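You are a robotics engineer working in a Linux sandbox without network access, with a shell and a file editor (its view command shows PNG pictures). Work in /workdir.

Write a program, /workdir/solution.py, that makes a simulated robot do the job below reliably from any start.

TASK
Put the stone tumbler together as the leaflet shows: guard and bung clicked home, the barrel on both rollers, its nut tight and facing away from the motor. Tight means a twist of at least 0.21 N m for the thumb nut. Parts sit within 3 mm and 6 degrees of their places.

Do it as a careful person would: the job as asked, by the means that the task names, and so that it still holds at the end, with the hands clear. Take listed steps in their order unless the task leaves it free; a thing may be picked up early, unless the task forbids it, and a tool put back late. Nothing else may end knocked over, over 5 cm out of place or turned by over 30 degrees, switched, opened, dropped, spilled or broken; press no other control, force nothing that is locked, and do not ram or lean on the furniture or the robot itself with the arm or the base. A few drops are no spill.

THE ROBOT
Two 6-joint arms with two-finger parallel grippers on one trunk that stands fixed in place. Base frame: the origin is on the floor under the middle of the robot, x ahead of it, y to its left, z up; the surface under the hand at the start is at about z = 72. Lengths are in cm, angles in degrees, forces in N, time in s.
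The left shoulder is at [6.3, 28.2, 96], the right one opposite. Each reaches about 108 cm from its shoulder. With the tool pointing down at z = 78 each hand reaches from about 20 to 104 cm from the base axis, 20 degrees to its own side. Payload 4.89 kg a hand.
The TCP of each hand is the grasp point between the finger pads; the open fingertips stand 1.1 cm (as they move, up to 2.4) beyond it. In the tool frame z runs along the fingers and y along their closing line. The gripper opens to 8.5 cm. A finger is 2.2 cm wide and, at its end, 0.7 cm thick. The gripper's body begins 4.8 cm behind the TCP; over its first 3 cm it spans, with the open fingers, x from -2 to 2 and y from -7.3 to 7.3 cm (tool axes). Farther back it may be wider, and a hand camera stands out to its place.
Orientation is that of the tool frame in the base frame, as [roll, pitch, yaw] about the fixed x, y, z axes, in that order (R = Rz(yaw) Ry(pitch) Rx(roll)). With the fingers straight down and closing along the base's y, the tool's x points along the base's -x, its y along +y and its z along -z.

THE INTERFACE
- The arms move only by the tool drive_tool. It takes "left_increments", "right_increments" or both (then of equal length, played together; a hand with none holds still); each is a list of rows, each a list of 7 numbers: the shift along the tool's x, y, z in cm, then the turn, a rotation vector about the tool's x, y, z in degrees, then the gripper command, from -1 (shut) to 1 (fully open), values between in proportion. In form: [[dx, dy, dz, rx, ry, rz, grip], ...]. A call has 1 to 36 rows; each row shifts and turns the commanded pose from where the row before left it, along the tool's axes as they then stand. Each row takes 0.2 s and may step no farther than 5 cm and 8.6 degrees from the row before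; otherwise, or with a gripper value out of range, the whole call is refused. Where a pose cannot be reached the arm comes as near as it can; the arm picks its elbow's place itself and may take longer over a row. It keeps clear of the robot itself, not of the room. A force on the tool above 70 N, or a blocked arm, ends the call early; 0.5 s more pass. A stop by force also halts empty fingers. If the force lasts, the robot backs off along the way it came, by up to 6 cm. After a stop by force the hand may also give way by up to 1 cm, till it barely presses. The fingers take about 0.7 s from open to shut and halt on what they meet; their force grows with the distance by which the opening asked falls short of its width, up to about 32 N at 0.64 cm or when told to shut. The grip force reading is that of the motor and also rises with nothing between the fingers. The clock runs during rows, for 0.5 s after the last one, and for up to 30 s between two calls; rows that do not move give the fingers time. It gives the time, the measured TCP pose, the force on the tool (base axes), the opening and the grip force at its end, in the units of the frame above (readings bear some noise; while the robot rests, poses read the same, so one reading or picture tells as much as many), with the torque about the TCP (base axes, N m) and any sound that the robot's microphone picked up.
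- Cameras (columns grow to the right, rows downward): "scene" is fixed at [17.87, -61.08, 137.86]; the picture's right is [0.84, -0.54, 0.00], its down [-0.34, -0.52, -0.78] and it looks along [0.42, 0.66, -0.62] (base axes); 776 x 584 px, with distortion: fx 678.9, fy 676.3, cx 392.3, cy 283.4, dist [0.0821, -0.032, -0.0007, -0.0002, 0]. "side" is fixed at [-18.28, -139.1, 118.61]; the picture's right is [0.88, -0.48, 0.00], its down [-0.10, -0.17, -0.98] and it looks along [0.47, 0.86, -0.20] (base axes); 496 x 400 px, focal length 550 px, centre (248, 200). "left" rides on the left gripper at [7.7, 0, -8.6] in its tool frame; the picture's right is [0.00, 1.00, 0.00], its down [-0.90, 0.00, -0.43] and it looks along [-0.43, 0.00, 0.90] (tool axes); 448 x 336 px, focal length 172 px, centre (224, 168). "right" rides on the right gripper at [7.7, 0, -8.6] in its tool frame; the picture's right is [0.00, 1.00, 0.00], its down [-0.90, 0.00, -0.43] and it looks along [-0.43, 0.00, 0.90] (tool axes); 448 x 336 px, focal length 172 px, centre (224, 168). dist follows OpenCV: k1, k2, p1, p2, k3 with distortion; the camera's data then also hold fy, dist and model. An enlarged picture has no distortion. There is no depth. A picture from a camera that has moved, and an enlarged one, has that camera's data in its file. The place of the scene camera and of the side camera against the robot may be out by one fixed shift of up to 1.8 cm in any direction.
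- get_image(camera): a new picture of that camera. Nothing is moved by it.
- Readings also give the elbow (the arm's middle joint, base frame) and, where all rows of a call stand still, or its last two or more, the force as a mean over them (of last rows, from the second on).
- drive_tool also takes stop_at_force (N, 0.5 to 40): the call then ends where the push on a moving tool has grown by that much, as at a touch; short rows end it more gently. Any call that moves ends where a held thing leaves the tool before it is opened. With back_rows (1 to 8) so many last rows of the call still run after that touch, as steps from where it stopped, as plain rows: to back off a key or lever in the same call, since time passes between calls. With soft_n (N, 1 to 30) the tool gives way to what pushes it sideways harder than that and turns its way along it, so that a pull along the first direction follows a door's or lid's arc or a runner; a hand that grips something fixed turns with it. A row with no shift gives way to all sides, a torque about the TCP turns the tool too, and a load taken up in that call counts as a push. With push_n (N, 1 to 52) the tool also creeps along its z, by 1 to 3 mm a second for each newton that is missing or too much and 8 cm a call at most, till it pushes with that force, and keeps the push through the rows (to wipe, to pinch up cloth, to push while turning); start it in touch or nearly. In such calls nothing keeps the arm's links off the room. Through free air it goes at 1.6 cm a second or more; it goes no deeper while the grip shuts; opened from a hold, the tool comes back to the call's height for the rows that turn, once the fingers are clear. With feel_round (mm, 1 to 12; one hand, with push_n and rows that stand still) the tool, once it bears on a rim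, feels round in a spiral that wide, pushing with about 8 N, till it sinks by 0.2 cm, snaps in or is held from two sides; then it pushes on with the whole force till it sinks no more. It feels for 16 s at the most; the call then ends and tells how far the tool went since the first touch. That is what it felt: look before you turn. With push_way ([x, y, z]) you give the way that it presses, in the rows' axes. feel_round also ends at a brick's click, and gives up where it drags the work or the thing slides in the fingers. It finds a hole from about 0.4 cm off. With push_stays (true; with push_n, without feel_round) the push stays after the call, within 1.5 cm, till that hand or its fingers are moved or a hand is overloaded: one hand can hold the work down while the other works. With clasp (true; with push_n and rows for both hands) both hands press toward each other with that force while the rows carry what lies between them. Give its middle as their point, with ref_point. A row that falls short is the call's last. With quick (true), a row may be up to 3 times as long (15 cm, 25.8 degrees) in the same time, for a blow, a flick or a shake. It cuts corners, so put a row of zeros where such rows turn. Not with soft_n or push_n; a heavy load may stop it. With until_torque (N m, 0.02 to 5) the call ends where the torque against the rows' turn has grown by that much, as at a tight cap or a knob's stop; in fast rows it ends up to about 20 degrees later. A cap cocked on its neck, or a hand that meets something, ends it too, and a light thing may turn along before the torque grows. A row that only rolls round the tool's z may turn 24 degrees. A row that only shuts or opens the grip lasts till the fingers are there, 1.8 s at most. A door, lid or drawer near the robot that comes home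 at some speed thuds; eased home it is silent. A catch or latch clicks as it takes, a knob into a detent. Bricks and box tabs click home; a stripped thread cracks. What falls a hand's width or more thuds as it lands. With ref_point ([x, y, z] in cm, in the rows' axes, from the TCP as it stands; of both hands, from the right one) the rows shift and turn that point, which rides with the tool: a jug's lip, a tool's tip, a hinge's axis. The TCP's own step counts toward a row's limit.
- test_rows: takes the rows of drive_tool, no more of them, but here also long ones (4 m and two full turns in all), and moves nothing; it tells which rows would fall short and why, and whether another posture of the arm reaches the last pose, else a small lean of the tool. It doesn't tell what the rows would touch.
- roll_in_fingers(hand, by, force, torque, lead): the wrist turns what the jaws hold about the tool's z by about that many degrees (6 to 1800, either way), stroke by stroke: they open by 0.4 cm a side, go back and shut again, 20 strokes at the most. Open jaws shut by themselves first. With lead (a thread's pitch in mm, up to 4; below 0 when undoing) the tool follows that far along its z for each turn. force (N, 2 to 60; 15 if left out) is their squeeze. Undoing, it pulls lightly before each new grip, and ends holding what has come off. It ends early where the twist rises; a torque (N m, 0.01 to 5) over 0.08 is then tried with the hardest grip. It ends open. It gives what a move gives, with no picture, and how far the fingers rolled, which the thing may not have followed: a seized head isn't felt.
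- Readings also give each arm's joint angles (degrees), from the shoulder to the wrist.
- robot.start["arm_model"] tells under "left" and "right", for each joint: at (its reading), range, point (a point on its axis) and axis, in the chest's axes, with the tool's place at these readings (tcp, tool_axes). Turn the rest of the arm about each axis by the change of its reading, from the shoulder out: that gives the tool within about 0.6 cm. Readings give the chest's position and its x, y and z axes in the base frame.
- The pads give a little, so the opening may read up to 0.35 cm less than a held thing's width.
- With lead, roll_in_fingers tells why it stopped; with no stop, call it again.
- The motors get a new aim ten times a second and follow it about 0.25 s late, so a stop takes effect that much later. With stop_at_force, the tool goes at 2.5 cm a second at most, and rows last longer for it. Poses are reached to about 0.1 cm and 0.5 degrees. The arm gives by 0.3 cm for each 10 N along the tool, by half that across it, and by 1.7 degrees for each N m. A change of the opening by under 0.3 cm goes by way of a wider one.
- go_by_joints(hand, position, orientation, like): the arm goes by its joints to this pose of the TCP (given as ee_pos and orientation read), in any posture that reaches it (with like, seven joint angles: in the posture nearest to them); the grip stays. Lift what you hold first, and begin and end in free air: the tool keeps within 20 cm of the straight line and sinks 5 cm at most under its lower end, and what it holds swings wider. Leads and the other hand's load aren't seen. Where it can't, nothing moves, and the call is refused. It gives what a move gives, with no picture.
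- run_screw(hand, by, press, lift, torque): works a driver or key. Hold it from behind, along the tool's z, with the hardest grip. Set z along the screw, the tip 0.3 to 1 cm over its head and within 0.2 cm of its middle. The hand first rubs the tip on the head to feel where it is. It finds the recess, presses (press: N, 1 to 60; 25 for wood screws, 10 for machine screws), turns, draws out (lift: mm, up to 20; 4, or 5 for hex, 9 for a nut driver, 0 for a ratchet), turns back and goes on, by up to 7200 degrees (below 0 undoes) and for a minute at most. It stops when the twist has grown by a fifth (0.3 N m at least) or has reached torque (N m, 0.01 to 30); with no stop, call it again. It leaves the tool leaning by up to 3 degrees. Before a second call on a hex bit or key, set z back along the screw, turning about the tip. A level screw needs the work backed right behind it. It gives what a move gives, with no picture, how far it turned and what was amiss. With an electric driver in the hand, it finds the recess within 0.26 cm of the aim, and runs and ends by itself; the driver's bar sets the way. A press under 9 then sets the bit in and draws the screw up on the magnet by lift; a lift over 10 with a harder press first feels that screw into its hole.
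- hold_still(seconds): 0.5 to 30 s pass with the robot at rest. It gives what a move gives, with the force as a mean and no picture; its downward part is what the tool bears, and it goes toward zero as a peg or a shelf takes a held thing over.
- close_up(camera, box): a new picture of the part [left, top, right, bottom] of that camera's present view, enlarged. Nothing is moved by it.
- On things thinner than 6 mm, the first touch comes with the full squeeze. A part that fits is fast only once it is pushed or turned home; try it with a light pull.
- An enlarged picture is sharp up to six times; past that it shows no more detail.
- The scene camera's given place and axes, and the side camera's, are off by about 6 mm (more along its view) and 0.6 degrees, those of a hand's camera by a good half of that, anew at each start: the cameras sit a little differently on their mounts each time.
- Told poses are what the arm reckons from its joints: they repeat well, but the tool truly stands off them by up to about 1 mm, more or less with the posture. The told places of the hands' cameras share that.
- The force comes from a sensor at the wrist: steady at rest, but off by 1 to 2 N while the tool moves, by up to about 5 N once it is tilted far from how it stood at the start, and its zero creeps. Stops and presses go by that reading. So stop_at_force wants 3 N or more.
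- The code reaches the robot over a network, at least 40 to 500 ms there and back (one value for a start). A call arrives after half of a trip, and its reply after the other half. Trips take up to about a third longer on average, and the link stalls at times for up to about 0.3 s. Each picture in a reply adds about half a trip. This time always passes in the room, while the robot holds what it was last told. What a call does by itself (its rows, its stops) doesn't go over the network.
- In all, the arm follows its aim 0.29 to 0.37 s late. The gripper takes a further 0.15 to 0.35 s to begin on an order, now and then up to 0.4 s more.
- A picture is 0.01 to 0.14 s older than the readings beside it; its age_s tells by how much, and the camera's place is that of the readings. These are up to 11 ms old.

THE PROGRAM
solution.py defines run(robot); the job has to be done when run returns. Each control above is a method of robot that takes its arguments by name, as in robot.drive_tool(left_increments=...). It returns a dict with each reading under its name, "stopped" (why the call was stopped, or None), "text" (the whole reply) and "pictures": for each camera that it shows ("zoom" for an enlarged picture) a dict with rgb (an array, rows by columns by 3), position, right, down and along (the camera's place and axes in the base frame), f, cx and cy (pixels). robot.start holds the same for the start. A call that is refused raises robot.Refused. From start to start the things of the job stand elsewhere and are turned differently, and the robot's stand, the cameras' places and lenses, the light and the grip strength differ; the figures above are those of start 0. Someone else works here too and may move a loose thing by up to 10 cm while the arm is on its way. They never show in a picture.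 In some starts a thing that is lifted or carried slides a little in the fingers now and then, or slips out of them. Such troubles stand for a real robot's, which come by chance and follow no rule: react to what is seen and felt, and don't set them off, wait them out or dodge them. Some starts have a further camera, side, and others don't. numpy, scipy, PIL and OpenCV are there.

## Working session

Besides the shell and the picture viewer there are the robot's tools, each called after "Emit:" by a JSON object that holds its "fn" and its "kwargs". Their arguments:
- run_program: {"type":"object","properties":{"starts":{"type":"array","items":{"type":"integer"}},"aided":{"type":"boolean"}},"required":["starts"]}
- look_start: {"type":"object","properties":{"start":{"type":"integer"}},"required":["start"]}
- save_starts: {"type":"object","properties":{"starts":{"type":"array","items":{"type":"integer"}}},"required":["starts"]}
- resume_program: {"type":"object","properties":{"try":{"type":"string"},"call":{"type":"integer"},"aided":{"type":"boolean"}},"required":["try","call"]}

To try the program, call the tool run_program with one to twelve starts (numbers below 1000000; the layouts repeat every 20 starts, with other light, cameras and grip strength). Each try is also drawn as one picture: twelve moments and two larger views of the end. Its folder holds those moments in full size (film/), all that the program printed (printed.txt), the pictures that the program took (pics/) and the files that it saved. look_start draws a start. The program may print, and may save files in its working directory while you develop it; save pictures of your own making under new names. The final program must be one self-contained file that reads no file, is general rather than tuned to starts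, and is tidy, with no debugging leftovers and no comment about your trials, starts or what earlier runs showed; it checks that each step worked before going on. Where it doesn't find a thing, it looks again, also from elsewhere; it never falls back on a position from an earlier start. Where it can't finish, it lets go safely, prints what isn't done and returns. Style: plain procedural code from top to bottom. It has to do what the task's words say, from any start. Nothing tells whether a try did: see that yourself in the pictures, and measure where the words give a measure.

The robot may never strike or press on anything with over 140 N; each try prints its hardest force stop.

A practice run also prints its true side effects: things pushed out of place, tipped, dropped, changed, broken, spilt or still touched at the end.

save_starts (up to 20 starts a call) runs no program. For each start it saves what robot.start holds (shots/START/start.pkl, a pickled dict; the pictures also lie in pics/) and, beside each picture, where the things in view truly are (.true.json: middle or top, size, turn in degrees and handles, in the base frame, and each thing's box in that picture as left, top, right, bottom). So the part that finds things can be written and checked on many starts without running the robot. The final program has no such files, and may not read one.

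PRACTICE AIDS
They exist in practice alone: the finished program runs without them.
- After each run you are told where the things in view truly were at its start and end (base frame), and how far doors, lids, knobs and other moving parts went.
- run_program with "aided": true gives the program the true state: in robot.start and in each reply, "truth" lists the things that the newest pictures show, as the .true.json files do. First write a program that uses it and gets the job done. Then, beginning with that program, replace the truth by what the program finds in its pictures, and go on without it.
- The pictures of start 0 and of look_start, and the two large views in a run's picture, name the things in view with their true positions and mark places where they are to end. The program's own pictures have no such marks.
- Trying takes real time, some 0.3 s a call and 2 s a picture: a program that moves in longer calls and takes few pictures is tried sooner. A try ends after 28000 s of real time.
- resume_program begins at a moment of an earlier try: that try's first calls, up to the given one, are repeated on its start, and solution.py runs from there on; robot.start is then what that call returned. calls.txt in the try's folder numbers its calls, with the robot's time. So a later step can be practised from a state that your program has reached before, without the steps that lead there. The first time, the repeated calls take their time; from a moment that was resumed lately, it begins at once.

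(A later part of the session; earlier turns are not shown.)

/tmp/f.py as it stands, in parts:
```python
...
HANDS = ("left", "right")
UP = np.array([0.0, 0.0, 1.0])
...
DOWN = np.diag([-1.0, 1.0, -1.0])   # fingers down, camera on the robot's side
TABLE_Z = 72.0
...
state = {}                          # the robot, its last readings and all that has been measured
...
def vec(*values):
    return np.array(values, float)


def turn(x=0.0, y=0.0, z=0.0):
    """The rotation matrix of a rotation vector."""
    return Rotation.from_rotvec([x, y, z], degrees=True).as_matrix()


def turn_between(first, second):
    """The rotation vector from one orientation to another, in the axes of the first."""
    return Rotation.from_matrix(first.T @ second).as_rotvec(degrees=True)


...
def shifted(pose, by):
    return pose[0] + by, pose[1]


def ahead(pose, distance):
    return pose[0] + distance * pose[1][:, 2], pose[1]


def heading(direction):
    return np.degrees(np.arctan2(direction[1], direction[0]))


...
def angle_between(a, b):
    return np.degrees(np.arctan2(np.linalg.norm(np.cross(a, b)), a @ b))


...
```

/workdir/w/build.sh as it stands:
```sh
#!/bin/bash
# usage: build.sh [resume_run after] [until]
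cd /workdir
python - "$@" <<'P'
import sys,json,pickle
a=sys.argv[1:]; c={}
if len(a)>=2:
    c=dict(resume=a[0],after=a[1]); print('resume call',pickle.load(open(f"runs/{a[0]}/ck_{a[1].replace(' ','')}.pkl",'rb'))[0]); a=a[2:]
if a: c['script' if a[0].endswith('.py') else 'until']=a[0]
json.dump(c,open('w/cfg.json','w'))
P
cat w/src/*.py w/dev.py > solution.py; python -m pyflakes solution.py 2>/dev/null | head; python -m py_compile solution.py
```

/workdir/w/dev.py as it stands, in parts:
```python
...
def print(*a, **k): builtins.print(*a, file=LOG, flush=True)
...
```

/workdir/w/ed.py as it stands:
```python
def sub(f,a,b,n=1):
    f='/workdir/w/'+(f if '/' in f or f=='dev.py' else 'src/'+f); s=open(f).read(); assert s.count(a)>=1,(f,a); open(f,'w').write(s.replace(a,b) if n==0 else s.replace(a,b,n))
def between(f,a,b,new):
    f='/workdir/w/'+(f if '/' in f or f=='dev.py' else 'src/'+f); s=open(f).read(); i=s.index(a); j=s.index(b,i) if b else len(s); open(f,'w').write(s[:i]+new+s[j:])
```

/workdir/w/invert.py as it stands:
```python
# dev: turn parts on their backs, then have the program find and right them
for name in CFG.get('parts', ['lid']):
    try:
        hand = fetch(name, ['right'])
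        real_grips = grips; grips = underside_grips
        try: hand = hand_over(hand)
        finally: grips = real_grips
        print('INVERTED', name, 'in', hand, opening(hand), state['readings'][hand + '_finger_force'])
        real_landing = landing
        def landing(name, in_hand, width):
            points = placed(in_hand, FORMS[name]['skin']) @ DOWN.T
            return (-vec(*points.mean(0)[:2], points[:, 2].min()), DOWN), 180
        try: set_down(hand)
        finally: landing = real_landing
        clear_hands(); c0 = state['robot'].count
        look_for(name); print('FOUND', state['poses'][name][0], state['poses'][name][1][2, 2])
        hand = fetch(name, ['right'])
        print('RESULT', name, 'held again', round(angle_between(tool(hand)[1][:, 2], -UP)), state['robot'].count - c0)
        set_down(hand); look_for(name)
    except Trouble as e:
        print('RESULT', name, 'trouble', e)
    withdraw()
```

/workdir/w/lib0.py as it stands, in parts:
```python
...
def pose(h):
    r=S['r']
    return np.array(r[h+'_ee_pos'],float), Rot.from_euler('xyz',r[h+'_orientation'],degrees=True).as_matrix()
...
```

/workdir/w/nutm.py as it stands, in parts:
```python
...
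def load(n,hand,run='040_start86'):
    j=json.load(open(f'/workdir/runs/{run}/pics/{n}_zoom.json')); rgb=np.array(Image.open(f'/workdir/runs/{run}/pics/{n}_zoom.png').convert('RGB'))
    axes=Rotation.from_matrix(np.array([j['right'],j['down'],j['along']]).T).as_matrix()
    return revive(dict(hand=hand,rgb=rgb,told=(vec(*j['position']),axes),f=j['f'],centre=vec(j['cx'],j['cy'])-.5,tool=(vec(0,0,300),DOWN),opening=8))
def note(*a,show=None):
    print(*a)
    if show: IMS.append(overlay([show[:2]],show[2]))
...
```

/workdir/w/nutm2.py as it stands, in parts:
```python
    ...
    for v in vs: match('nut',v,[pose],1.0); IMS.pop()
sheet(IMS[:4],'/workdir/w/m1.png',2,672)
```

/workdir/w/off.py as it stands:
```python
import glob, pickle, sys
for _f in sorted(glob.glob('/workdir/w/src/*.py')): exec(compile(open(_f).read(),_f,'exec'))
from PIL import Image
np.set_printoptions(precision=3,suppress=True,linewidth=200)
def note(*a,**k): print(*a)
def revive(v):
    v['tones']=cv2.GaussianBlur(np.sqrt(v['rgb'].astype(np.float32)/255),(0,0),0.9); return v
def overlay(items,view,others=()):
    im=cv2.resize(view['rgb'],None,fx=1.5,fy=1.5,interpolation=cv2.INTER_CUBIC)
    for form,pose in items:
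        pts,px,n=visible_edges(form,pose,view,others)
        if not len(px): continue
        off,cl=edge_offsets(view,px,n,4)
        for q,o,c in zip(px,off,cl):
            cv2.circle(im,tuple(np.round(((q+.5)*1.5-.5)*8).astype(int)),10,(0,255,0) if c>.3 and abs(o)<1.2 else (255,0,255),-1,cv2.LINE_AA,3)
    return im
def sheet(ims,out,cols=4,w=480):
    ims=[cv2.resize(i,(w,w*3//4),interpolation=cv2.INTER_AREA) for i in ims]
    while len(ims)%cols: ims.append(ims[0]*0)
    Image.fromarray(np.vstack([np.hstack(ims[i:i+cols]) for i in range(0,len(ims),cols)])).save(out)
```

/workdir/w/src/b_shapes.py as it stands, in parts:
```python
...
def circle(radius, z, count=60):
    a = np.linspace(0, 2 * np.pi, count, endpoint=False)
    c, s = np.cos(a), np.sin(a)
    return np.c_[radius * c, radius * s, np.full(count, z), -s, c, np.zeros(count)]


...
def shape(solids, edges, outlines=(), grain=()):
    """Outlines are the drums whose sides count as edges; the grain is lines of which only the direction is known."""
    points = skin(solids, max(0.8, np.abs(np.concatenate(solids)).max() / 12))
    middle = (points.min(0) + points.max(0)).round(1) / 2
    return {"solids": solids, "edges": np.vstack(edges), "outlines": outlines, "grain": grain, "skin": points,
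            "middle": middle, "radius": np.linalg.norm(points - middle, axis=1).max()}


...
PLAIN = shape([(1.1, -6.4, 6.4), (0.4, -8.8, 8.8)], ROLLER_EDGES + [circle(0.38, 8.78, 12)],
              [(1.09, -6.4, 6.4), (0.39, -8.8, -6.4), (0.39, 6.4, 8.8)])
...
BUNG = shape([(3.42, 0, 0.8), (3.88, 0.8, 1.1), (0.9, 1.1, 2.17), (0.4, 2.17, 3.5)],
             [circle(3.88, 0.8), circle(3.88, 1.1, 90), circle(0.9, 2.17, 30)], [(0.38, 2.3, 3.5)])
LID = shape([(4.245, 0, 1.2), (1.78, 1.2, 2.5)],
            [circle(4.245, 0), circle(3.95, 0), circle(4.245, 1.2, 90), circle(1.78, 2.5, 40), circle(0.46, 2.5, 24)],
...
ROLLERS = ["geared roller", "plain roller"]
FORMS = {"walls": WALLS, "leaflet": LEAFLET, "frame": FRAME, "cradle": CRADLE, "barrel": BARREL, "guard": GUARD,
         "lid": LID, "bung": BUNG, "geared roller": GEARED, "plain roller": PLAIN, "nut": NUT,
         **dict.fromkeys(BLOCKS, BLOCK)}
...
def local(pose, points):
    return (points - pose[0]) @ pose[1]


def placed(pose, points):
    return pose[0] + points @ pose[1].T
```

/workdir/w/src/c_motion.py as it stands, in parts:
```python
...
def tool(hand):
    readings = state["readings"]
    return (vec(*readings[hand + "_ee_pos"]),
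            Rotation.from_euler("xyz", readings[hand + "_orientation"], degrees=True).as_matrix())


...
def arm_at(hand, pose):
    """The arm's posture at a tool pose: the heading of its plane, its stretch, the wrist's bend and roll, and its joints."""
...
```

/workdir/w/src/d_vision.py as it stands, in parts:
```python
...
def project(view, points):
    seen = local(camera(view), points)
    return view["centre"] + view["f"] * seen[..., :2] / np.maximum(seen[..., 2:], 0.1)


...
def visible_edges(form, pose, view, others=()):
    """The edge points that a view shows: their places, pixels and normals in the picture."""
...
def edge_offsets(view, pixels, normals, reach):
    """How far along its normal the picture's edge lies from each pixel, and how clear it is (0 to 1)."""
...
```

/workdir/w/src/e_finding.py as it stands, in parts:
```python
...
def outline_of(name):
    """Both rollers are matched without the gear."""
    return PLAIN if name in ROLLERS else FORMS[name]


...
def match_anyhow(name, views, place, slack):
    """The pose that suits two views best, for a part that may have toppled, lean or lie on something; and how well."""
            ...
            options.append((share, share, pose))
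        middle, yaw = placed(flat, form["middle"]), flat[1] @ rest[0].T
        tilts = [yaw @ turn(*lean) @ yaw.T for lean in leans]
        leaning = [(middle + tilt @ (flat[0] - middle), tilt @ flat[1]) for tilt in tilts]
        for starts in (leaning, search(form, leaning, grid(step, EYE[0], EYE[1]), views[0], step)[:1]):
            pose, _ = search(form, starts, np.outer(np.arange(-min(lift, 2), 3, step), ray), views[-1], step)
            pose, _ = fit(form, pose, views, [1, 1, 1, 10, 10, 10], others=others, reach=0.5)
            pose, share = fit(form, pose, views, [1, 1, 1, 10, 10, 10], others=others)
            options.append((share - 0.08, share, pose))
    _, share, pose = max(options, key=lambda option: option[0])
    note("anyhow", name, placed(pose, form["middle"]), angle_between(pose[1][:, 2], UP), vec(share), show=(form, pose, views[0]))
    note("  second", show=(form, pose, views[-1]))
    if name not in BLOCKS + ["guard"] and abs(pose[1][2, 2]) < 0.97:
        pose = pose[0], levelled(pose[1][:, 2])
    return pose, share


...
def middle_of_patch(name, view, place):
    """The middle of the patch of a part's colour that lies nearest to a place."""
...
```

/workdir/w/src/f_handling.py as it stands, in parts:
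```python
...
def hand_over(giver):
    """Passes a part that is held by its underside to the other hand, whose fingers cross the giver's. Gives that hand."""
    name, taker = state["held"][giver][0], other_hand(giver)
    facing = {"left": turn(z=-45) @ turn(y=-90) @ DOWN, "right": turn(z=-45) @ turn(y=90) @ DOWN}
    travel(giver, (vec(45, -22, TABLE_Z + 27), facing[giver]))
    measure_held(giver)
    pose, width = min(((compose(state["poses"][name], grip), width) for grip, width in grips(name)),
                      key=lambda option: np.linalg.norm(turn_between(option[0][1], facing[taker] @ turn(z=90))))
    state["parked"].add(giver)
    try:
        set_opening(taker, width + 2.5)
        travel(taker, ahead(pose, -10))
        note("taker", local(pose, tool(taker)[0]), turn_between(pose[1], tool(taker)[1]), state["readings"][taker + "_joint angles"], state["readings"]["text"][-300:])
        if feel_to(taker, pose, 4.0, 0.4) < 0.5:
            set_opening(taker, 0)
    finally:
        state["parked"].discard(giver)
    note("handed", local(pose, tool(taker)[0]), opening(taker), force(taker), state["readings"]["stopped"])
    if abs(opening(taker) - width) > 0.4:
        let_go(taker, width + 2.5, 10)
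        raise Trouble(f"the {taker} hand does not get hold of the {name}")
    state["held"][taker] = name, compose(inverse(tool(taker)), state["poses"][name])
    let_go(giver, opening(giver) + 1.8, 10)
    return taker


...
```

```bash
cd /workdir; python - <<'E'
import pickle,glob
f=sorted(glob.glob('shots/*/start.pkl'))[0]; s=pickle.load(open(f,'rb'))
for h in ('left','right'): print(h, s['arm_model'][h]['range'], s['arm_model'][h]['at'])
E
cd w; cat > meet.py <<'E'
exec(open('/workdir/w/off.py').read())
count,saved=pickle.load(open('/workdir/runs/042_start61/ck_survey.pkl','rb')); state.update(saved)
print(state['shoulder'])
for yaw,pt in ((-45,(45,-22,27)),):
  facing = {"left": turn(z=yaw) @ turn(y=-90) @ DOWN, "right": turn(z=yaw) @ turn(y=90) @ DOWN}
  for h in HANDS:
    print(h,'z',facing[h][:,2],'x',facing[h][:,0])
    for back in (0,-12):
      for roll in (0,90):
        a=arm_at(h,ahead((vec(*pt)+TABLE_Z*UP,facing[h]@turn(z=roll)),back)); print('  ',back,roll,{k:np.round(v,1) for k,v in a.items() if k!='joints'},a['joints'][:,2]-72)
E
python meet.py
```

```text
left [[-170.0, 170.0], [-95.0, 112.0], [0.0, 0.0], [2.0, 164.0], [-66.0, 273.0], [-170.0, 170.0], [-175.0, 175.0]] [-1.21, 0.72, 0.0, 104.3, 105.02, 90.03, -1.17]
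right [[-170.0, 170.0], [-95.0, 112.0], [0.0, 0.0], [2.0, 164.0], [-66.0, 273.0], [-170.0, 170.0], [-175.0, 175.0]] [16.7, 7.72, 0.0, 90.27, 98.04, 89.95, 16.68]
{'left': array([ 6.01, 41.98, 96.  ]), 'right': array([  6.01, -42.02,  96.  ])}
left z [ 0.707 -0.707 -0.   ] x [-0.  0. -1.]
   0 0 {'bearing': np.float64(-50.0), 'stretch': np.float64(50.4), 'bend': np.float64(85.0), 'roll': np.float64(0.0)} [27.    17.    17.    51.883]
   0 90 {'bearing': np.float64(-50.0), 'stretch': np.float64(50.4), 'bend': np.float64(85.0), 'roll': np.float64(-90.0)} [27.    17.    17.    51.883]
   -12 0 {'bearing': np.float64(-51.5), 'stretch': np.float64(39.0), 'bend': np.float64(83.5), 'roll': np.float64(0.0)} [27.    17.    17.    55.063]
   -12 90 {'bearing': np.float64(-51.5), 'stretch': np.float64(39.0), 'bend': np.float64(83.5), 'roll': np.float64(-90.0)} [27.    17.    17.    55.063]
right z [-0.707  0.707 -0.   ] x [-0.  0.  1.]
   0 0 {'bearing': np.float64(-10.8), 'stretch': np.float64(56.1), 'bend': np.float64(55.8), 'roll': np.float64(-0.0)} [27.    37.    37.    59.903]
   0 90 {'bearing': np.float64(-10.8), 'stretch': np.float64(56.1), 'bend': np.float64(55.8), 'roll': np.float64(-90.0)} [27.    37.    37.    59.903]
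   -12 0 {'bearing': np.float64(-16.9), 'stretch': np.float64(64.7), 'bend': np.float64(61.9), 'roll': np.float64(-0.0)} [27.    37.    37.    55.293]
   -12 90 {'bearing': np.float64(-16.9), 'stretch': np.float64(64.7), 'bend': np.float64(61.9), 'roll': np.float64(-90.0)} [27.    37.    37.    55.293]
```

```bash
cd /workdir/w; cat > meet.py <<'E'
exec(open('/workdir/w/off.py').read())
count,saved=pickle.load(open('/workdir/runs/042_start61/ck_survey.pkl','rb')); state.update(saved)
def j4(h,pose):
    a=arm_at(h,pose); w,l,f,e=a['joints']; out=turn(z=a['bearing'])[:,0]
    fore=heading(((f-e)@UP,(f-e)@out))%360; link=heading(((w-l)@out,(w-l)@UP))
    return round(fore+link),round(a['stretch']),round(a['bend']),round(a['joints'][:,2].min()-72)
for tilt,pt in ((0,(45,-22,27)),(15,(45,-22,29)),(15,(47,-24,30)),(20,(46,-23,31))):
  facing = {"left": turn(z=-45) @ turn(y=tilt-90) @ DOWN, "right": turn(z=-45) @ turn(y=tilt+90) @ DOWN}
  for h in HANDS:
    print(tilt,pt,h,[j4(h,shifted(ahead((vec(*pt)+TABLE_Z*UP,facing[h]),back),off)) for back in (0,-14) for off in (0*UP,4*facing[h][:,1],-4*facing[h][:,1])])
E
python meet.py
```

```text
0 (45, -22, 27) left [(243, 50, 85, 17), (244, 49, 90, 17), (241, 52, 81, 17), (258, 37, 83, 17), (261, 35, 90, 17), (256, 39, 77, 17)]
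0 (45, -22, 27) right [(36, 56, 56, 27), (33, 59, 53, 27), (38, 53, 59, 27), (26, 66, 63, 27), (23, 69, 60, 27), (29, 64, 66, 27)]
15 (45, -22, 29) left [(220, 48, 85, 26), (221, 47, 90, 26), (219, 50, 81, 26), (226, 35, 84, 29), (227, 34, 90, 29), (224, 37, 78, 29)]
15 (45, -22, 29) right [(21, 58, 57, 23), (17, 61, 54, 23), (25, 55, 60, 23), (16, 67, 63, 19), (12, 70, 60, 19), (19, 64, 66, 19)]
15 (47, -24, 30) left [(216, 51, 86, 27), (218, 50, 90, 27), (215, 52, 81, 27), (222, 38, 84, 30), (223, 37, 90, 30), (220, 40, 79, 30)]
15 (47, -24, 30) right [(19, 60, 58, 24), (15, 63, 55, 24), (22, 57, 62, 24), (12, 69, 64, 20), (8, 72, 61, 20), (16, 67, 67, 20)]
20 (46, -23, 31) left [(209, 50, 86, 30), (210, 48, 90, 30), (207, 51, 82, 30), (210, 38, 84, 35), (211, 37, 90, 35), (209, 40, 79, 35)]
20 (46, -23, 31) right [(15, 59, 58, 23), (10, 62, 55, 23), (18, 56, 61, 23), (10, 68, 64, 18), (6, 71, 61, 18), (14, 66, 67, 18)]
```

```bash
cd /workdir/w; cat > e1.py <<'E'
exec(open('ed.py').read())
sub('f_handling.py','''        note("taker", local(pose, tool(taker)[0]), turn_between(pose[1], tool(taker)[1]), state["readings"][taker + "_joint angles"], state["readings"]["text"][-300:])
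''','')
sub('f_handling.py','turn(y=-90) @ DOWN, "right": turn(z=-45) @ turn(y=90) @ DOWN}','turn(y=-75) @ DOWN, "right": turn(z=-45) @ turn(y=105) @ DOWN}')
sub('f_handling.py','TABLE_Z + 27), facing','TABLE_Z + 29), facing')
E
python e1.py; sed -i "s/CFG.get('parts', \['lid'\])/CFG.get('parts', ['lid','bung'])/" invert.py; ./build.sh /workdir/w/invert.py
```

```text
(no output)
```

Emit:
{"fn": "run_program", "kwargs": {"starts": [63,68], "aided": true}}

```text
start 63: the program ran to its end; ended at 869 s after 434 calls; force stops 0; side effects: none; picture: runs/044_start63/film.png
truly, at the start (base frame, cm): bearing block middle [38.6, -2.2, 73.4], turned -71.0 degrees; bearing block middle [44.5, -14.8, 73.4], turned -105.0 degrees; bearing block middle [44.9, -1.2, 73.4], turned -153.0 degrees; bearing block middle [50.3, 10.4, 73.4], turned -83.0 degrees; geared roller middle [65.4, 27.3, 74.5], turned -101.0 degrees; plain roller middle [65.3, 20.8, 74.5], turned -101.0 degrees; tumbler barrel middle [67.5, -21.2, 77.0], turned 78.0 degrees; barrel lid middle [53.0, -41.1, 73.2], turned 37.0 degrees; gear guard middle [66.1, 36.6, 75.3], turned 153.0 degrees; rubber bung middle [55.2, -20.1, 73.7], turned -146.0 degrees; thumb nut middle [50.0, -10.4, 72.8], turned 129.0 degrees; roller cradle middle [65.9, 24.0, 73.2], turned -101.0 degrees; tumbler frame middle [61.5, 1.3, 76.7], turned -90.0 degrees; leaflet middle [84.2, -9.3, 85.3], turned -91.0 degrees
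truly, at the end (base frame, cm): bearing block middle [38.6, -2.2, 73.4], turned -71.0 degrees; bearing block middle [44.5, -14.8, 73.4], turned -105.0 degrees; bearing block middle [44.9, -1.2, 73.4], turned -153.0 degrees; bearing block middle [50.3, 10.4, 73.4], turned -83.0 degrees; geared roller middle [65.4, 27.3, 74.5], turned -101.0 degrees; plain roller middle [65.3, 20.8, 74.5], turned -101.0 degrees; tumbler barrel middle [67.5, -21.2, 77.0], turned 78.0 degrees; barrel lid middle [46.2, -33.9, 73.2], turned 9.0 degrees; gear guard middle [66.1, 36.6, 75.3], turned 153.0 degrees; rubber bung middle [38.8, 16.1, 73.7], turned -161.0 degrees; thumb nut middle [50.0, -10.4, 72.8], turned 129.0 degrees; marble sample middle [44.0, -65.0, 72.8], turned -86.0 degrees; marble sample middle [51.5, -65.0, 72.8], turned -95.0 degrees; sample mailer left inner wall middle [34.5, -73.3, 72.1], turned to 0.0 degrees (shut 90.0, open 0.0); sample mailer left wall top middle [34.5, -76.5, 72.1], turned to 0.0 degrees (shut 90.0, open 0.0); marble sample middle [59.0, -65.0, 72.8], turned -87.0 degrees
truly, parts that move: sample mailer left inner wall turns from 90 (shut) to 0 (open) degrees: 0 at the start, 0 to 0 on the way, 0 at the end; sample mailer left wall top turns from 90 (shut) to 0 (open) degrees: 0 at the start, 0 to 0 on the way, 0 at the end
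NOT DONE 434 calls 581 s

start 68: the program ran to its end; ended at 906 s after 421 calls; force stops 0; side effects: none; picture: runs/044_start68/film.png
truly, at the start (base frame, cm): bearing block middle [60.0, -9.2, 73.4], turned -50.0 degrees; bearing block middle [67.6, 20.6, 73.4], turned 132.0 degrees; bearing block middle [83.2, 2.4, 73.4], turned 93.0 degrees; bearing block middle [58.1, 6.1, 73.4], turned -141.0 degrees; geared roller middle [66.5, 34.2, 74.5], turned -100.0 degrees; plain roller middle [66.5, 27.7, 74.5], turned -100.0 degrees; tumbler barrel middle [76.3, -23.1, 77.0], turned 110.0 degrees; barrel lid middle [68.2, -38.3, 73.2], turned -142.0 degrees; gear guard middle [56.5, 0.7, 75.3], turned -88.0 degrees; rubber bung middle [53.2, -21.0, 73.7], turned -81.0 degrees; thumb nut middle [85.0, -13.6, 72.8], turned 79.0 degrees; roller cradle middle [67.0, 31.0, 73.2], turned -100.0 degrees; tumbler frame middle [71.5, 1.3, 76.7], turned -90.0 degrees; leaflet middle [97.9, -1.0, 85.3], turned -90.0 degrees
truly, at the end (base frame, cm): bearing block middle [60.0, -9.2, 73.4], turned -50.0 degrees; bearing block middle [67.6, 20.6, 73.4], turned 132.0 degrees; bearing block middle [83.2, 2.4, 73.4], turned 93.0 degrees; bearing block middle [58.1, 6.1, 73.4], turned -141.0 degrees; geared roller middle [66.5, 34.2, 74.5], turned -100.0 degrees; plain roller middle [66.5, 27.7, 74.5], turned -100.0 degrees; tumbler barrel middle [76.3, -23.1, 77.0], turned 110.0 degrees; barrel lid middle [41.9, -7.9, 73.2], turned 164.0 degrees; gear guard middle [56.5, 0.7, 75.3], turned -88.0 degrees; rubber bung middle [43.3, 19.9, 73.7], turned -102.0 degrees; thumb nut middle [85.0, -13.6, 72.8], turned 79.0 degrees; marble sample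 middle [54.0, -65.0, 72.8], turned -86.0 degrees; sample mailer left inner wall middle [44.5, -73.3, 72.1], turned to 0.0 degrees (shut 90.0, open 0.0); sample mailer left wall top middle [44.5, -76.5, 72.1], turned to 0.0 degrees (shut 90.0, open 0.0)
truly, parts that move: sample mailer left inner wall turns from 90 (shut) to 0 (open) degrees: 0 at the start, 0 to 0 on the way, 0 at the end; sample mailer left wall top turns from 90 (shut) to 0 (open) degrees: 0 at the start, 0 to 0 on the way, 0 at the end
NOT DONE 421 calls 589 s
```

```bash
cd /workdir; for s in 63 68; do echo == $s; sed -n '/survey done/,$p' runs/044_start$s/log.txt | grep -v "second\|options\|\] match" | cut -c1-150; done
```

```text
== 63
== survey done at call 111, clock 205.2 real 127
[129] gripped lid 3.56 3.56 35.60 0.00
[135] held lid [-0.15 -0.1   0.17] [-0.    0.06  0.  ] 0.87
[142] handed [-0.04 -0.08  0.02] 0.35 [ 1.2 -1.6  4.7] None
INVERTED lid in left 0.35 32.2
[150] set down lid [-0.01 -0.06 -0.05] 0.00 0
[169] anyhow lid [ 37.82 -28.02  73.33] 180.00 [0.86]
FOUND [ 37.82 -28.02  74.58] -1.0
[187] gripped lid 0.40 0.45 32.30 0.00
[192] held lid [-0.1  -0.01  0.14] [0.04 0.03 0.  ] 0.93
[199] handed [ 0.1  -0.08  0.07] 3.56 [ 1.3 -2.5 -3. ] None
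[207] set down lid [ 0.04 -0.03 -0.12] 0.11 0
[220] anyhow lid [ 45.83 -34.    73.32] 0.00 [0.89]
[237] gripped lid 3.56 3.56 36.10 0.00
RESULT lid held again 0 79
[241] set down lid [ 0.09  0.02 -0.04] 0.20 0
[254] anyhow lid [ 46.1  -33.99  73.32] 0.00 [0.91]
[280] gripped bung 1.80 1.80 36.10 0.00
[286] held bung [-0.15 -0.16  0.18] [-0.04  0.01  0.  ] 0.85
[293] handed [-0.08  0.02  0.05] 7.72 [ 0.1 -1.7  2.3] None
INVERTED bung in left 7.72 36.0
[301] set down bung [ 0.12  0.11 -0.01] 0.00 0
[318] anyhow bung [37.95 16.14 73.87] 180.00 [0.89]
FOUND [37.95 16.14 75.62] -1.0
[324]      TRUTH bung  off [ 1.08  6.88 -0.17] at [39.0, 23.0, 73.7] yaw 71.0 tilt 180 (believed 180)
[335] anyhow bung [38.97 23.   73.87] 180.00 [0.93]
[337]      TRUTH bung  off [ 0.03  0.   -0.17] at [39.0, 23.0, 73.7] yaw 71.0 tilt 180 (believed 180)
[352] gripped bung 7.72 7.76 35.60 0.00
[353]      TRUTH bung in hand off [-0.01 -0.09  0.14] at [38.9, 22.9, 76.7] yaw 71.0 tilt 180 (believed 180)
[358] held bung [-0.13 -0.15  0.06] [ 0.01 -0.01 -0.  ] 0.83
[365] handed [-0.05  0.05  0.05] 1.80 [ 2.2 -2.6 -2.8] None
[373]      TRUTH bung in hand off [ 0.05  0.1  -0.09] at [38.0, 16.3, 73.8] yaw -176.0 tilt 0 (believed 0)
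[373] set down bung [ 0.05  0.2  -0.13] 0.11 0
[387] anyhow bung [37.99 16.24 72.17] 178.92 [0.89]
[389]      TRUTH bung  off [0.01 0.06 1.53] at [38.0, 16.3, 73.7] yaw -176.0 tilt 0 (believed 179)
[404] gripped bung 7.72 7.76 35.60 1.08
[405]      TRUTH bung in hand off [ 0.06  0.09 -1.61] at [37.9, 16.3, 76.7] yaw -176.0 tilt 0 (believed 179)
[406]      TRUTH bung in hand off [ 0.03  0.06 -1.6 ] at [44.9, -22.1, 100.9] yaw 167.0 tilt 59 (believed 120)
[407]      TRUTH bung in hand off [-0.04  0.08 -1.6 ] at [44.9, -22.1, 100.9] yaw -175.0 tilt 74 (believed 105)
[410] held bung [-0.12 -0.05  0.04] [0.02 0.   0.  ] 0.77
[415] handed [ 0.04 -0.15 -0.49] 4.29 [ 2.5 -2.8 -2.7] stopped in row 28 (right hand): the force on the tool changed by as much as was asked; the comm
RESULT bung trouble the right hand does not get hold of the bung
[421]      TRUTH bung in hand off [ 0.16  0.15 -1.54] at [34.1, 33.9, 105.7] yaw -163.0 tilt 0 (believed 180)
[426]      TRUTH bung in hand off [ 0.12  0.19 -1.55] at [37.6, 16.2, 77.6] yaw -158.0 tilt 34 (believed 145)
[427] set down bung [-0.    0.    0.26] 34.78 0
[428]      TRUTH bung  off [ 0.38  0.09 -0.38] at [38.8, 16.1, 73.7] yaw -161.0 tilt 0 (believed 145)
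== 68
== survey done at call 110, clock 218.7 real 129
[128] gripped lid 3.57 3.56 25.80 0.00
[134] held lid [ 0.13 -0.05 -0.03] [-0.01  0.08  0.  ] 0.93
[141] handed [-0.11 -0.01 -0.1 ] 0.41 [-0.1  2.6  0.8] None
INVERTED lid in left 0.41 23.1
[149] set down lid [ 0.11 -0.08 -0.26] 0.00 0
[168] anyhow lid [42.41 -8.07 73.2 ] 179.38 [0.91]
FOUND [42.39 -8.08 74.45] -0.9999413685864854
[186] gripped lid 0.37 0.45 21.70 0.62
[191] held lid [-0.17  0.07  0.1 ] [ 0.04  0.05 -0.  ] 0.94
[198] handed [ 0.05 -0.04 -0.01] 3.54 [3.5 2.  0.8] None
[206] set down lid [0.04 0.07 0.1 ] 0.21 0
[221] anyhow lid [42.35 -7.93 73.13] 0.46 [0.89]
[238] gripped lid 3.47 3.56 25.70 0.46
RESULT lid held again 0 81
[242] set down lid [ 0.06  0.02 -0.21] 0.15 0
[257] anyhow lid [42.09 -7.99 73.17] 0.41 [0.9]
[283] gripped bung 1.80 1.80 26.30 0.00
[289] held bung [ 0.02  0.05 -0.02] [-0.01  0.    0.  ] 0.84
[296] handed [0.05 0.07 0.05] 7.72 [-0.1  2.9  0.9] None
INVERTED bung in left 7.68 26.0
[304] set down bung [ 0.04 -0.08 -0.24] 0.00 0
[321] anyhow bung [ 46.31 -24.07  73.71] 179.02 [0.95]
FOUND [ 46.28 -24.07  75.46] -0.9998529723246232
[339] gripped bung 7.72 7.76 25.80 0.98
[344] held bung [ 0.02  0.04 -0.04] [-0.  0.  0.] 0.83
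[351] handed [0.   0.1  0.02] 1.80 [2.8 2.3 2.8] None
[359] set down bung [-0.1  -0.06 -0.11] 0.08 0
[372] anyhow bung [ 50.02 -26.06  72.11] 179.41 [0.93]
[373]      TRUTH bung  off [-0.12  0.06  1.59] at [49.9, -26.0, 73.7] yaw -148.0 tilt 0 (believed 179)
[390] gripped bung 7.72 7.76 25.10 0.59
[391]      TRUTH bung in hand off [ 0.07  0.07 -1.67] at [49.9, -25.9, 76.8] yaw -148.0 tilt 0 (believed 179)
[392]      TRUTH bung in hand off [ 0.11  0.07 -1.61] at [44.8, -21.8, 100.9] yaw -139.0 tilt 75 (believed 105)
[395] held bung [0.03 0.04 0.01] [ 0.02  0.   -0.  ] 0.88
[402] handed [-0.06 -0.03 -0.54] 0.00 [5.3 0.4 1.6] None
RESULT bung trouble the right hand does not get hold of the bung
[408]      TRUTH bung in hand off [ 0.02 -0.05 -1.64] at [34.1, 33.8, 106.0] yaw -105.0 tilt 0 (believed 180)
[413]      TRUTH bung in hand off [ 0.07 -0.   -1.61] at [44.3, 20.0, 77.7] yaw -100.0 tilt 35 (believed 145)
[414] set down bung [ 0.   -0.03  0.13] 34.97 0
[415]      TRUTH bung  off [-0.27 -0.07 -0.26] at [43.3, 19.9, 73.7] yaw -102.0 tilt 0 (believed 145)
```

```bash
cd /workdir/w; cat > bungm.py <<'E'
exec(open('/workdir/w/off.py').read())
ims=[]
for run,n in (('044_start63',318),('044_start68',321),('044_start68',372)):
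    for f in sorted(glob.glob(f'/workdir/runs/{run}/ov/{n}_*.pkl')):
        d=pickle.load(open(f,'rb')); state.update(d['state']); v=revive(d['view']); pose=d['pose']
        out=[]
        for r in (3.3,3.36,3.42,3.48,3.54,3.6):
            G=shape(BUNG['solids'][1:],[circle(r,0,90)]); pts,px,nn=visible_edges(G,pose,v); o,c=edge_offsets(v,px,nn,2.5); out.append(np.mean((c>.3)*(abs(o)<1.2)).round(2))
        print(run,n,np.array(out))
        c=project(v,pose[0]).round().astype(int); im=(np.sqrt(v['rgb']/255.)*255).astype(np.uint8)
        ims.append(im)
sheet(ims,'/workdir/w/m1.png',2,560)
E
python bungm.py
```

```text
044_start63 318 [0.5  0.67 0.12 0.44 0.79 0.49]
044_start63 318 [0.48 0.87 0.67 0.22 0.33 0.42]
044_start68 321 [0.26 0.48 0.2  0.47 0.89 0.36]
044_start68 321 [0.32 0.46 0.44 0.44 0.4  0.53]
044_start68 372 [0.   0.   0.   0.   0.17 0.29]
044_start68 372 [0.24 0.21 0.14 0.12 0.11 0.09]
```

View /workdir/w/m1.png

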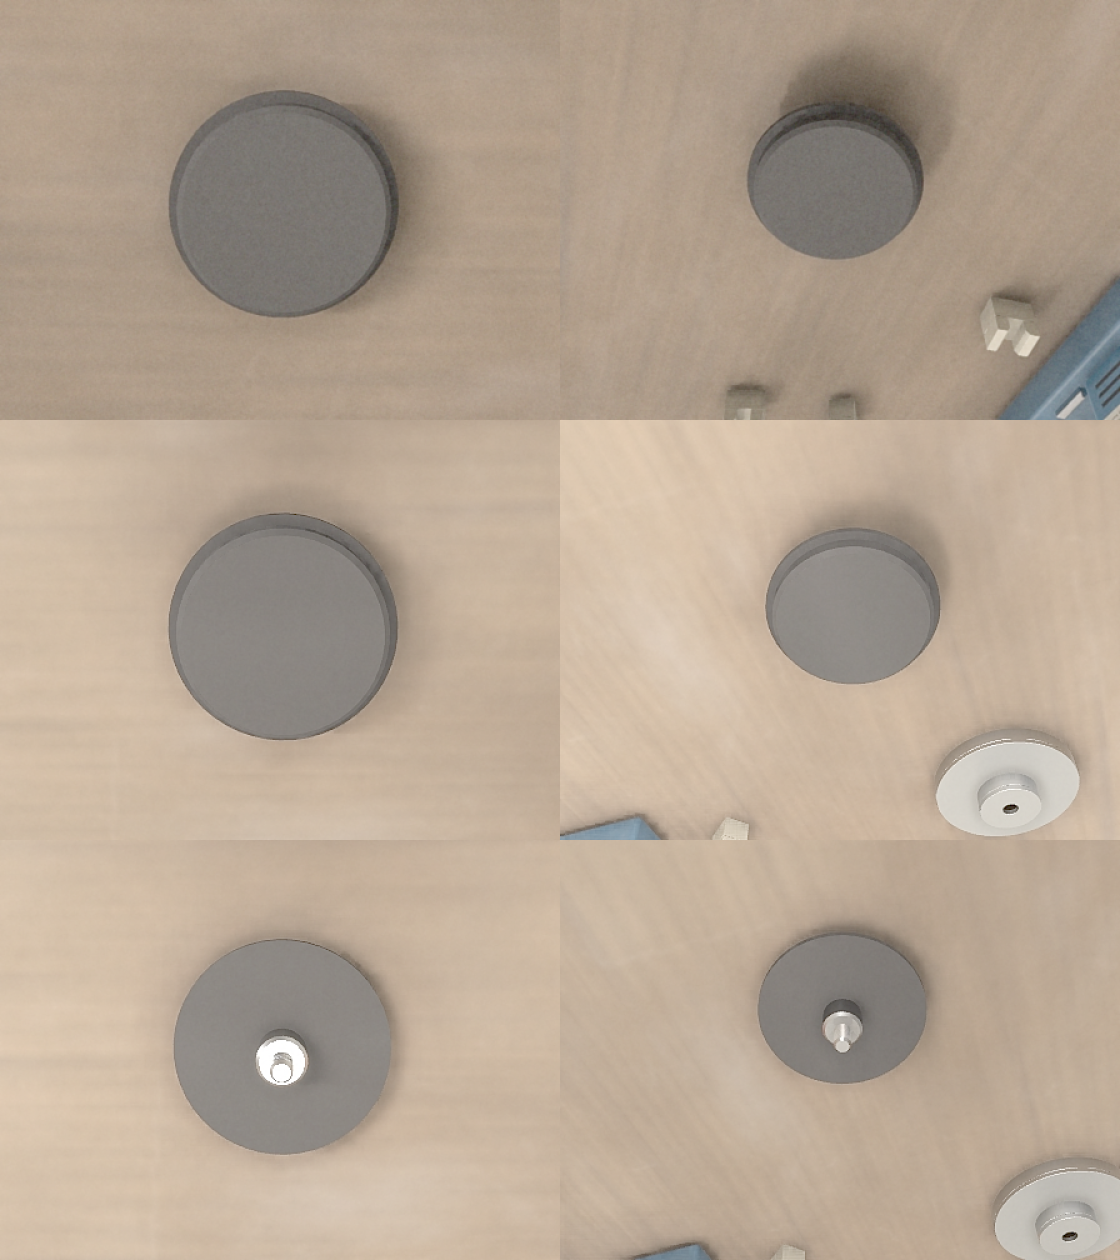

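```bash
cd /workdir/w; cat > bungm.py <<'E'
exec(open('/workdir/w/off.py').read())
L=[]
for run,n in (('044_start63',318),('044_start68',321),('042_start61',320),('042_start66',316)):
    for f in sorted(glob.glob(f'/workdir/runs/{run}/ov/{n}_*.pkl')):
        d=pickle.load(open(f,'rb')); L.append(d); revive(d['view'])
for z in (0,.1,.2,.3):
  row=[]
  for r in (3.3,3.36,3.42,3.5,3.55,3.6,3.65):
    out=[]
    for d in L:
        state.update(d['state']); v=d['view']
        G=shape(BUNG['solids'][1:],[circle(r,z,90)]); pts,px,nn=visible_edges(G,d['pose'],v); o,c=edge_offsets(v,px,nn,2.5); out.append(np.mean((c>.3)*(abs(o)<1.2)))
    row.append(np.mean(out))
  print(z,np.array(row))
E
python bungm.py; cat anyb.py
```

```text
0 [0.332 0.582 0.332 0.494 0.601 0.499 0.374]
0.1 [0.232 0.451 0.328 0.603 0.801 0.514 0.351]
0.2 [0.203 0.286 0.26  0.717 0.844 0.569 0.36 ]
0.3 [0.168 0.178 0.256 0.603 0.779 0.528 0.412]
exec(open('/workdir/w/off.py').read())
import time, re, os
def note(*a,**k): LAST[:]=a
LAST=[]
cases=[]
for f in sorted(glob.glob('/workdir/runs/03[0-9]*/ov/*.pkl')):
    n=int(f.split('_')[-1][:-4]); g=f[:f.rindex('_')]+f'_{n+1}.pkl'
    if not os.path.exists(g): continue
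    d=pickle.load(open(f,'rb'))
    if d['items'][0]=='anyhow':
        sh=[float(x) for x in d['items'][4].strip('[]').split()]
        cases.append((f,g,d['items'][1],max(sh),float(d['items'][3])))
pickle.dump(cases,open('/workdir/w/anycases.pkl','wb'))
print(len(cases))
for c in cases:
    if .4<c[3] and (min(abs(c[4]-a) for a in (0,90,180,145.4))>4 or c[3]<.62): print(c[0][14:],c[2:])
```

```bash
cd /workdir/w; cat > e1.py <<'E'
exec(open('ed.py').read())
sub('b_shapes.py','''LID = shape(''','''BUNG_WITH_PLUG = dict(BUNG, edges=np.vstack([BUNG["edges"], circle(3.55, 0.2, 70)]))
LID = shape(''')
sub('e_finding.py','''    """Both rollers are matched without the gear."""
    return PLAIN if name in ROLLERS else FORMS[name]''','''    """Both rollers are matched without the gear, and the bung with the faint edge that tells its underside."""
    return {**FORMS, "geared roller": PLAIN, "bung": BUNG_WITH_PLUG}[name]''')
sub('e_finding.py','''            options.append((share - 0.08, share, pose))
''','''            sunk = place[2] - placed(pose, form["skin"])[:, 2].min()
            options.append((share - 0.08 - max(sunk - 0.4, 0), share, pose))
''')
E
python e1.py; cat > anyd.py <<'E'
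"""offline: rerun match_anyhow on saved two-view cases of the given parts"""
exec(open('/workdir/w/off.py').read())
import os
from multiprocessing import Pool
def note(*a,**k): pass
cases=[]
for f in sorted(glob.glob('/workdir/runs/0[34][0-9]*/ov/*.pkl')):
    n=int(f.split('_')[-1][:-4]); g=f[:f.rindex('_')]+f'_{n+1}.pkl'
    if not os.path.exists(g): continue
    d=pickle.load(open(f,'rb'))
    if d['items'][0]=='anyhow' and d['items'][1] in sys.argv[1:]: cases.append((f,g))
def one(c):
    d,e=(pickle.load(open(x,'rb')) for x in c); state.update(d['state']); name=d['items'][1]
    vs=[revive(d['view']),revive(e['view'])]; mid=placed(d['pose'],FORMS[name]['middle'])
    place=vec(*middle_of_patch(name,vs[0],vec(*mid[:2],72))[:2],72.1)
    pose,share=match_anyhow(name,vs,place,2.0)
    return f"{c[0][14:-4]} {name} old z {mid[2]:.1f} {float(d['items'][3]):.0f} {d['items'][4]} new z {placed(pose,FORMS[name]['middle'])[2]:.1f} {angle_between(pose[1][:,2],UP):.0f} {share:.2f}"
cv2.setNumThreads(1)
with Pool(4) as p:
    for l in p.imap(one,cases): print(l)
E
nproc; time OMP_NUM_THREADS=1 python anyd.py bung
```

```text
2
030_start66/ov/837_85 bung old z 73.8 0 [0.75 0.8  0.8  0.39 0.44 0.46] new z 73.7 0 0.81
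030_start66/ov/874_89 bung old z 73.7 0 [0.7  0.8  0.8  0.36 0.46 0.45] new z 73.7 0 0.81
030_start67/ov/1163_103 bung old z 73.7 0 [0.71 0.85 0.84 0.35 0.38 0.35] new z 73.7 0 0.85
030_start67/ov/1200_107 bung old z 73.8 0 [0.82 0.83 0.84 0.41 0.39 0.89] new z 73.8 0 0.81
030_start68/ov/752_80 bung old z 72.1 179 [0.68 0.87 0.87 0.4  0.4  0.92] new z 73.7 0 0.87
030_start68/ov/788_84 bung old z 73.7 0 [0.72 0.87 0.87 0.39 0.49 0.49] new z 73.7 0 0.87
030_start68/ov/823_88 bung old z 73.8 0 [0.86 0.87 0.87 0.41 0.42 0.41] new z 73.8 0 0.86
036_start74/ov/665_94 bung old z 73.8 0 [0.77 0.79 0.79 0.37 0.5  0.52] new z 73.8 0 0.75
036_start75/ov/829_112 bung old z 73.7 145 [0.28 0.35 0.32 0.87 0.91 0.91] new z 73.8 145 0.82
036_start75/ov/868_116 bung old z 73.8 0 [0.86 0.85 0.85 0.36 0.56 0.53] new z 73.8 0 0.85
036_start76/ov/729_99 bung old z 73.7 0 [0.86 0.87 0.87 0.37 0.57 0.58] new z 73.7 1 0.87
042_start61/ov/320_29 bung old z 73.7 180 [0.93] new z 73.8 180 0.90
042_start61/ov/372_34 bung old z 73.8 0 [0.9] new z 73.8 0 0.89
042_start61/ov/405_38 bung old z 73.8 0 [0.86] new z 73.8 0 0.86
042_start63/ov/315_30 bung old z 73.7 152 [0.67] new z 73.8 180 0.92
042_start63/ov/330_33 bung old z 75.3 3 [0.67] new z 73.8 180 0.84
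042_start63/ov/347_37 bung old z 75.3 3 [0.68] new z 73.8 180 0.87
042_start63/ov/371_41 bung old z 73.7 152 [0.68] new z 73.8 180 0.91
042_start63/ov/386_44 bung old z 75.3 3 [0.67] new z 73.8 180 0.87
042_start63/ov/410_48 bung old z 75.3 3 [0.68] new z 73.8 180 0.88
042_start63/ov/434_52 bung old z 73.8 151 [0.69] new z 73.8 180 0.84
042_start63/ov/449_55 bung old z 75.4 1 [0.69] new z 73.8 180 0.89
042_start63/ov/475_59 bung old z 73.7 179 [0.92] new z 73.8 180 0.84
042_start66/ov/316_29 bung old z 73.7 179 [0.91] new z 73.7 179 0.84
042_start66/ov/368_34 bung old z 73.8 0 [0.85] new z 73.8 0 0.80
042_start66/ov/402_38 bung old z 73.8 0 [0.84] new z 73.7 0 0.84
044_start63/ov/318_30 bung old z 73.9 180 [0.89] new z 73.8 180 0.88
044_start63/ov/335_34 bung old z 73.9 180 [0.93] new z 73.8 180 0.91
044_start63/ov/387_39 bung old z 72.2 179 [0.89] new z 73.8 0 0.82
044_start68/ov/321_29 bung old z 73.7 179 [0.95] new z 73.8 180 0.84
044_start68/ov/372_34 bung old z 72.1 179 [0.93] new z 73.7 0 0.85
real	1m6.034s
user	1m57.274s
sys	0m13.228s
```

```bash
cd /workdir; python - <<'E'
L=[l.split() for l in open('runs/040_start87/calls.txt') if l[0].isdigit()]
t=0
for l in L:
    n=int(l[0])
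    if 250<=n<=305: print(n,f'{float(l[1])-t:.1f}',l[3],end=' | ')
    t=float(l[1])
print()
L=[l.split() for l in open('runs/041_start87/calls.txt') if l[0].isdigit()]
for l in L:
    n=int(l[0])
    if 255<=n<=305: print(n,f'{float(l[1])-t:.1f}',l[3],end=' | ')
    t=float(l[1])
E
sed -n 76,85p runs/041_start87/log.txt; head -3 runs/040_start87/calls.txt
```

```text
250 1.3 drive_tool | 251 2.3 drive_tool | 252 1.5 drive_tool | 253 1.4 drive_tool | 254 2.8 drive_tool | 255 0.2 close_up | 256 0.5 test_rows | 257 1.5 drive_tool | 258 1.2 drive_tool | 259 6.0 drive_tool | 260 0.2 close_up | 261 2.2 drive_tool | 262 0.2 close_up | 263 1.6 drive_tool | 264 1.3 drive_tool | 265 1.4 drive_tool | 266 3.7 drive_tool | 267 1.5 drive_tool | 268 1.5 drive_tool | 269 1.5 drive_tool | 270 1.4 drive_tool | 271 1.5 drive_tool | 272 1.2 drive_tool | 273 2.3 drive_tool | 274 6.7 drive_tool | 275 0.2 close_up | 276 2.2 drive_tool | 277 0.3 close_up | 278 1.9 close_up | 279 1.7 drive_tool | 280 1.4 drive_tool | 281 1.5 drive_tool | 282 1.5 drive_tool | 283 5.9 drive_tool | 284 1.8 drive_tool | 285 17.1 drive_tool | 286 2.3 drive_tool | 287 1.2 drive_tool | 288 2.3 drive_tool | 289 1.7 drive_tool | 290 1.2 drive_tool | 291 3.0 drive_tool | 292 0.2 close_up | 293 0.4 test_rows | 294 7.1 drive_tool | 295 0.2 close_up | 296 0.5 test_rows | 297 6.5 drive_tool | 298 0.2 close_up | 299 1.7 drive_tool | 300 1.3 drive_tool | 301 4.9 drive_tool | 302 0.2 test_rows | 303 4.7 drive_tool | 304 0.2 close_up | 305 0.7 test_rows | 
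255 0.2 close_up | 256 0.5 test_rows | 257 1.3 drive_tool | 258 1.3 drive_tool | 259 5.9 drive_tool | 260 0.1 close_up | 261 2.3 drive_tool | 262 0.2 close_up | 263 1.6 drive_tool | 264 1.3 drive_tool | 265 1.4 drive_tool | 266 3.5 drive_tool | 267 1.5 drive_tool | 268 1.5 drive_tool | 269 1.5 drive_tool | 270 1.5 drive_tool | 271 1.4 drive_tool | 272 1.3 drive_tool | 273 2.3 drive_tool | 274 6.7 drive_tool | 275 0.2 close_up | 276 2.2 drive_tool | 277 0.2 close_up | 278 1.7 close_up | 279 1.7 drive_tool | 280 1.4 drive_tool | 281 1.5 drive_tool | 282 1.5 drive_tool | 283 6.7 drive_tool | 284 1.5 drive_tool | 285 1.2 drive_tool | 286 2.3 drive_tool | 287 1.7 drive_tool | 288 1.2 drive_tool | 289 2.9 drive_tool | 290 0.2 close_up | [260] match geared roller [56.17 30.19 74.59] -162.18 0.55 0.88
[262] match geared roller [56.19 30.23 74.59] -162.14 0.56 0.80
[272] gripped geared roller 2.15 2.20 33.80 0.00
[277] options [0.73 0.73 0.73 0.75 0.76 0.77 0.78 0.71 0.7  0.86 0.87 0.86]
[277] held geared roller [-0.06 -0.07  0.13] [ 0.   -3.04 -0.04] 0.87
[278] frame [-0.02 -0.01 -0.  ] 0.95
[283] lowered [0.04 0.02 0.05]
[290] frame [-0.02  0.01 -0.  ] 0.98
[290] seat geared roller [ 0.   -0.05 -0.  ] [-0.32  0.24  0.  ] 0.81
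== geared roller done at call 290, clock 537.3 real 350
1 3.4 s drive_tool
2 6.3 s drive_tool
3 6.5 s close_up
```

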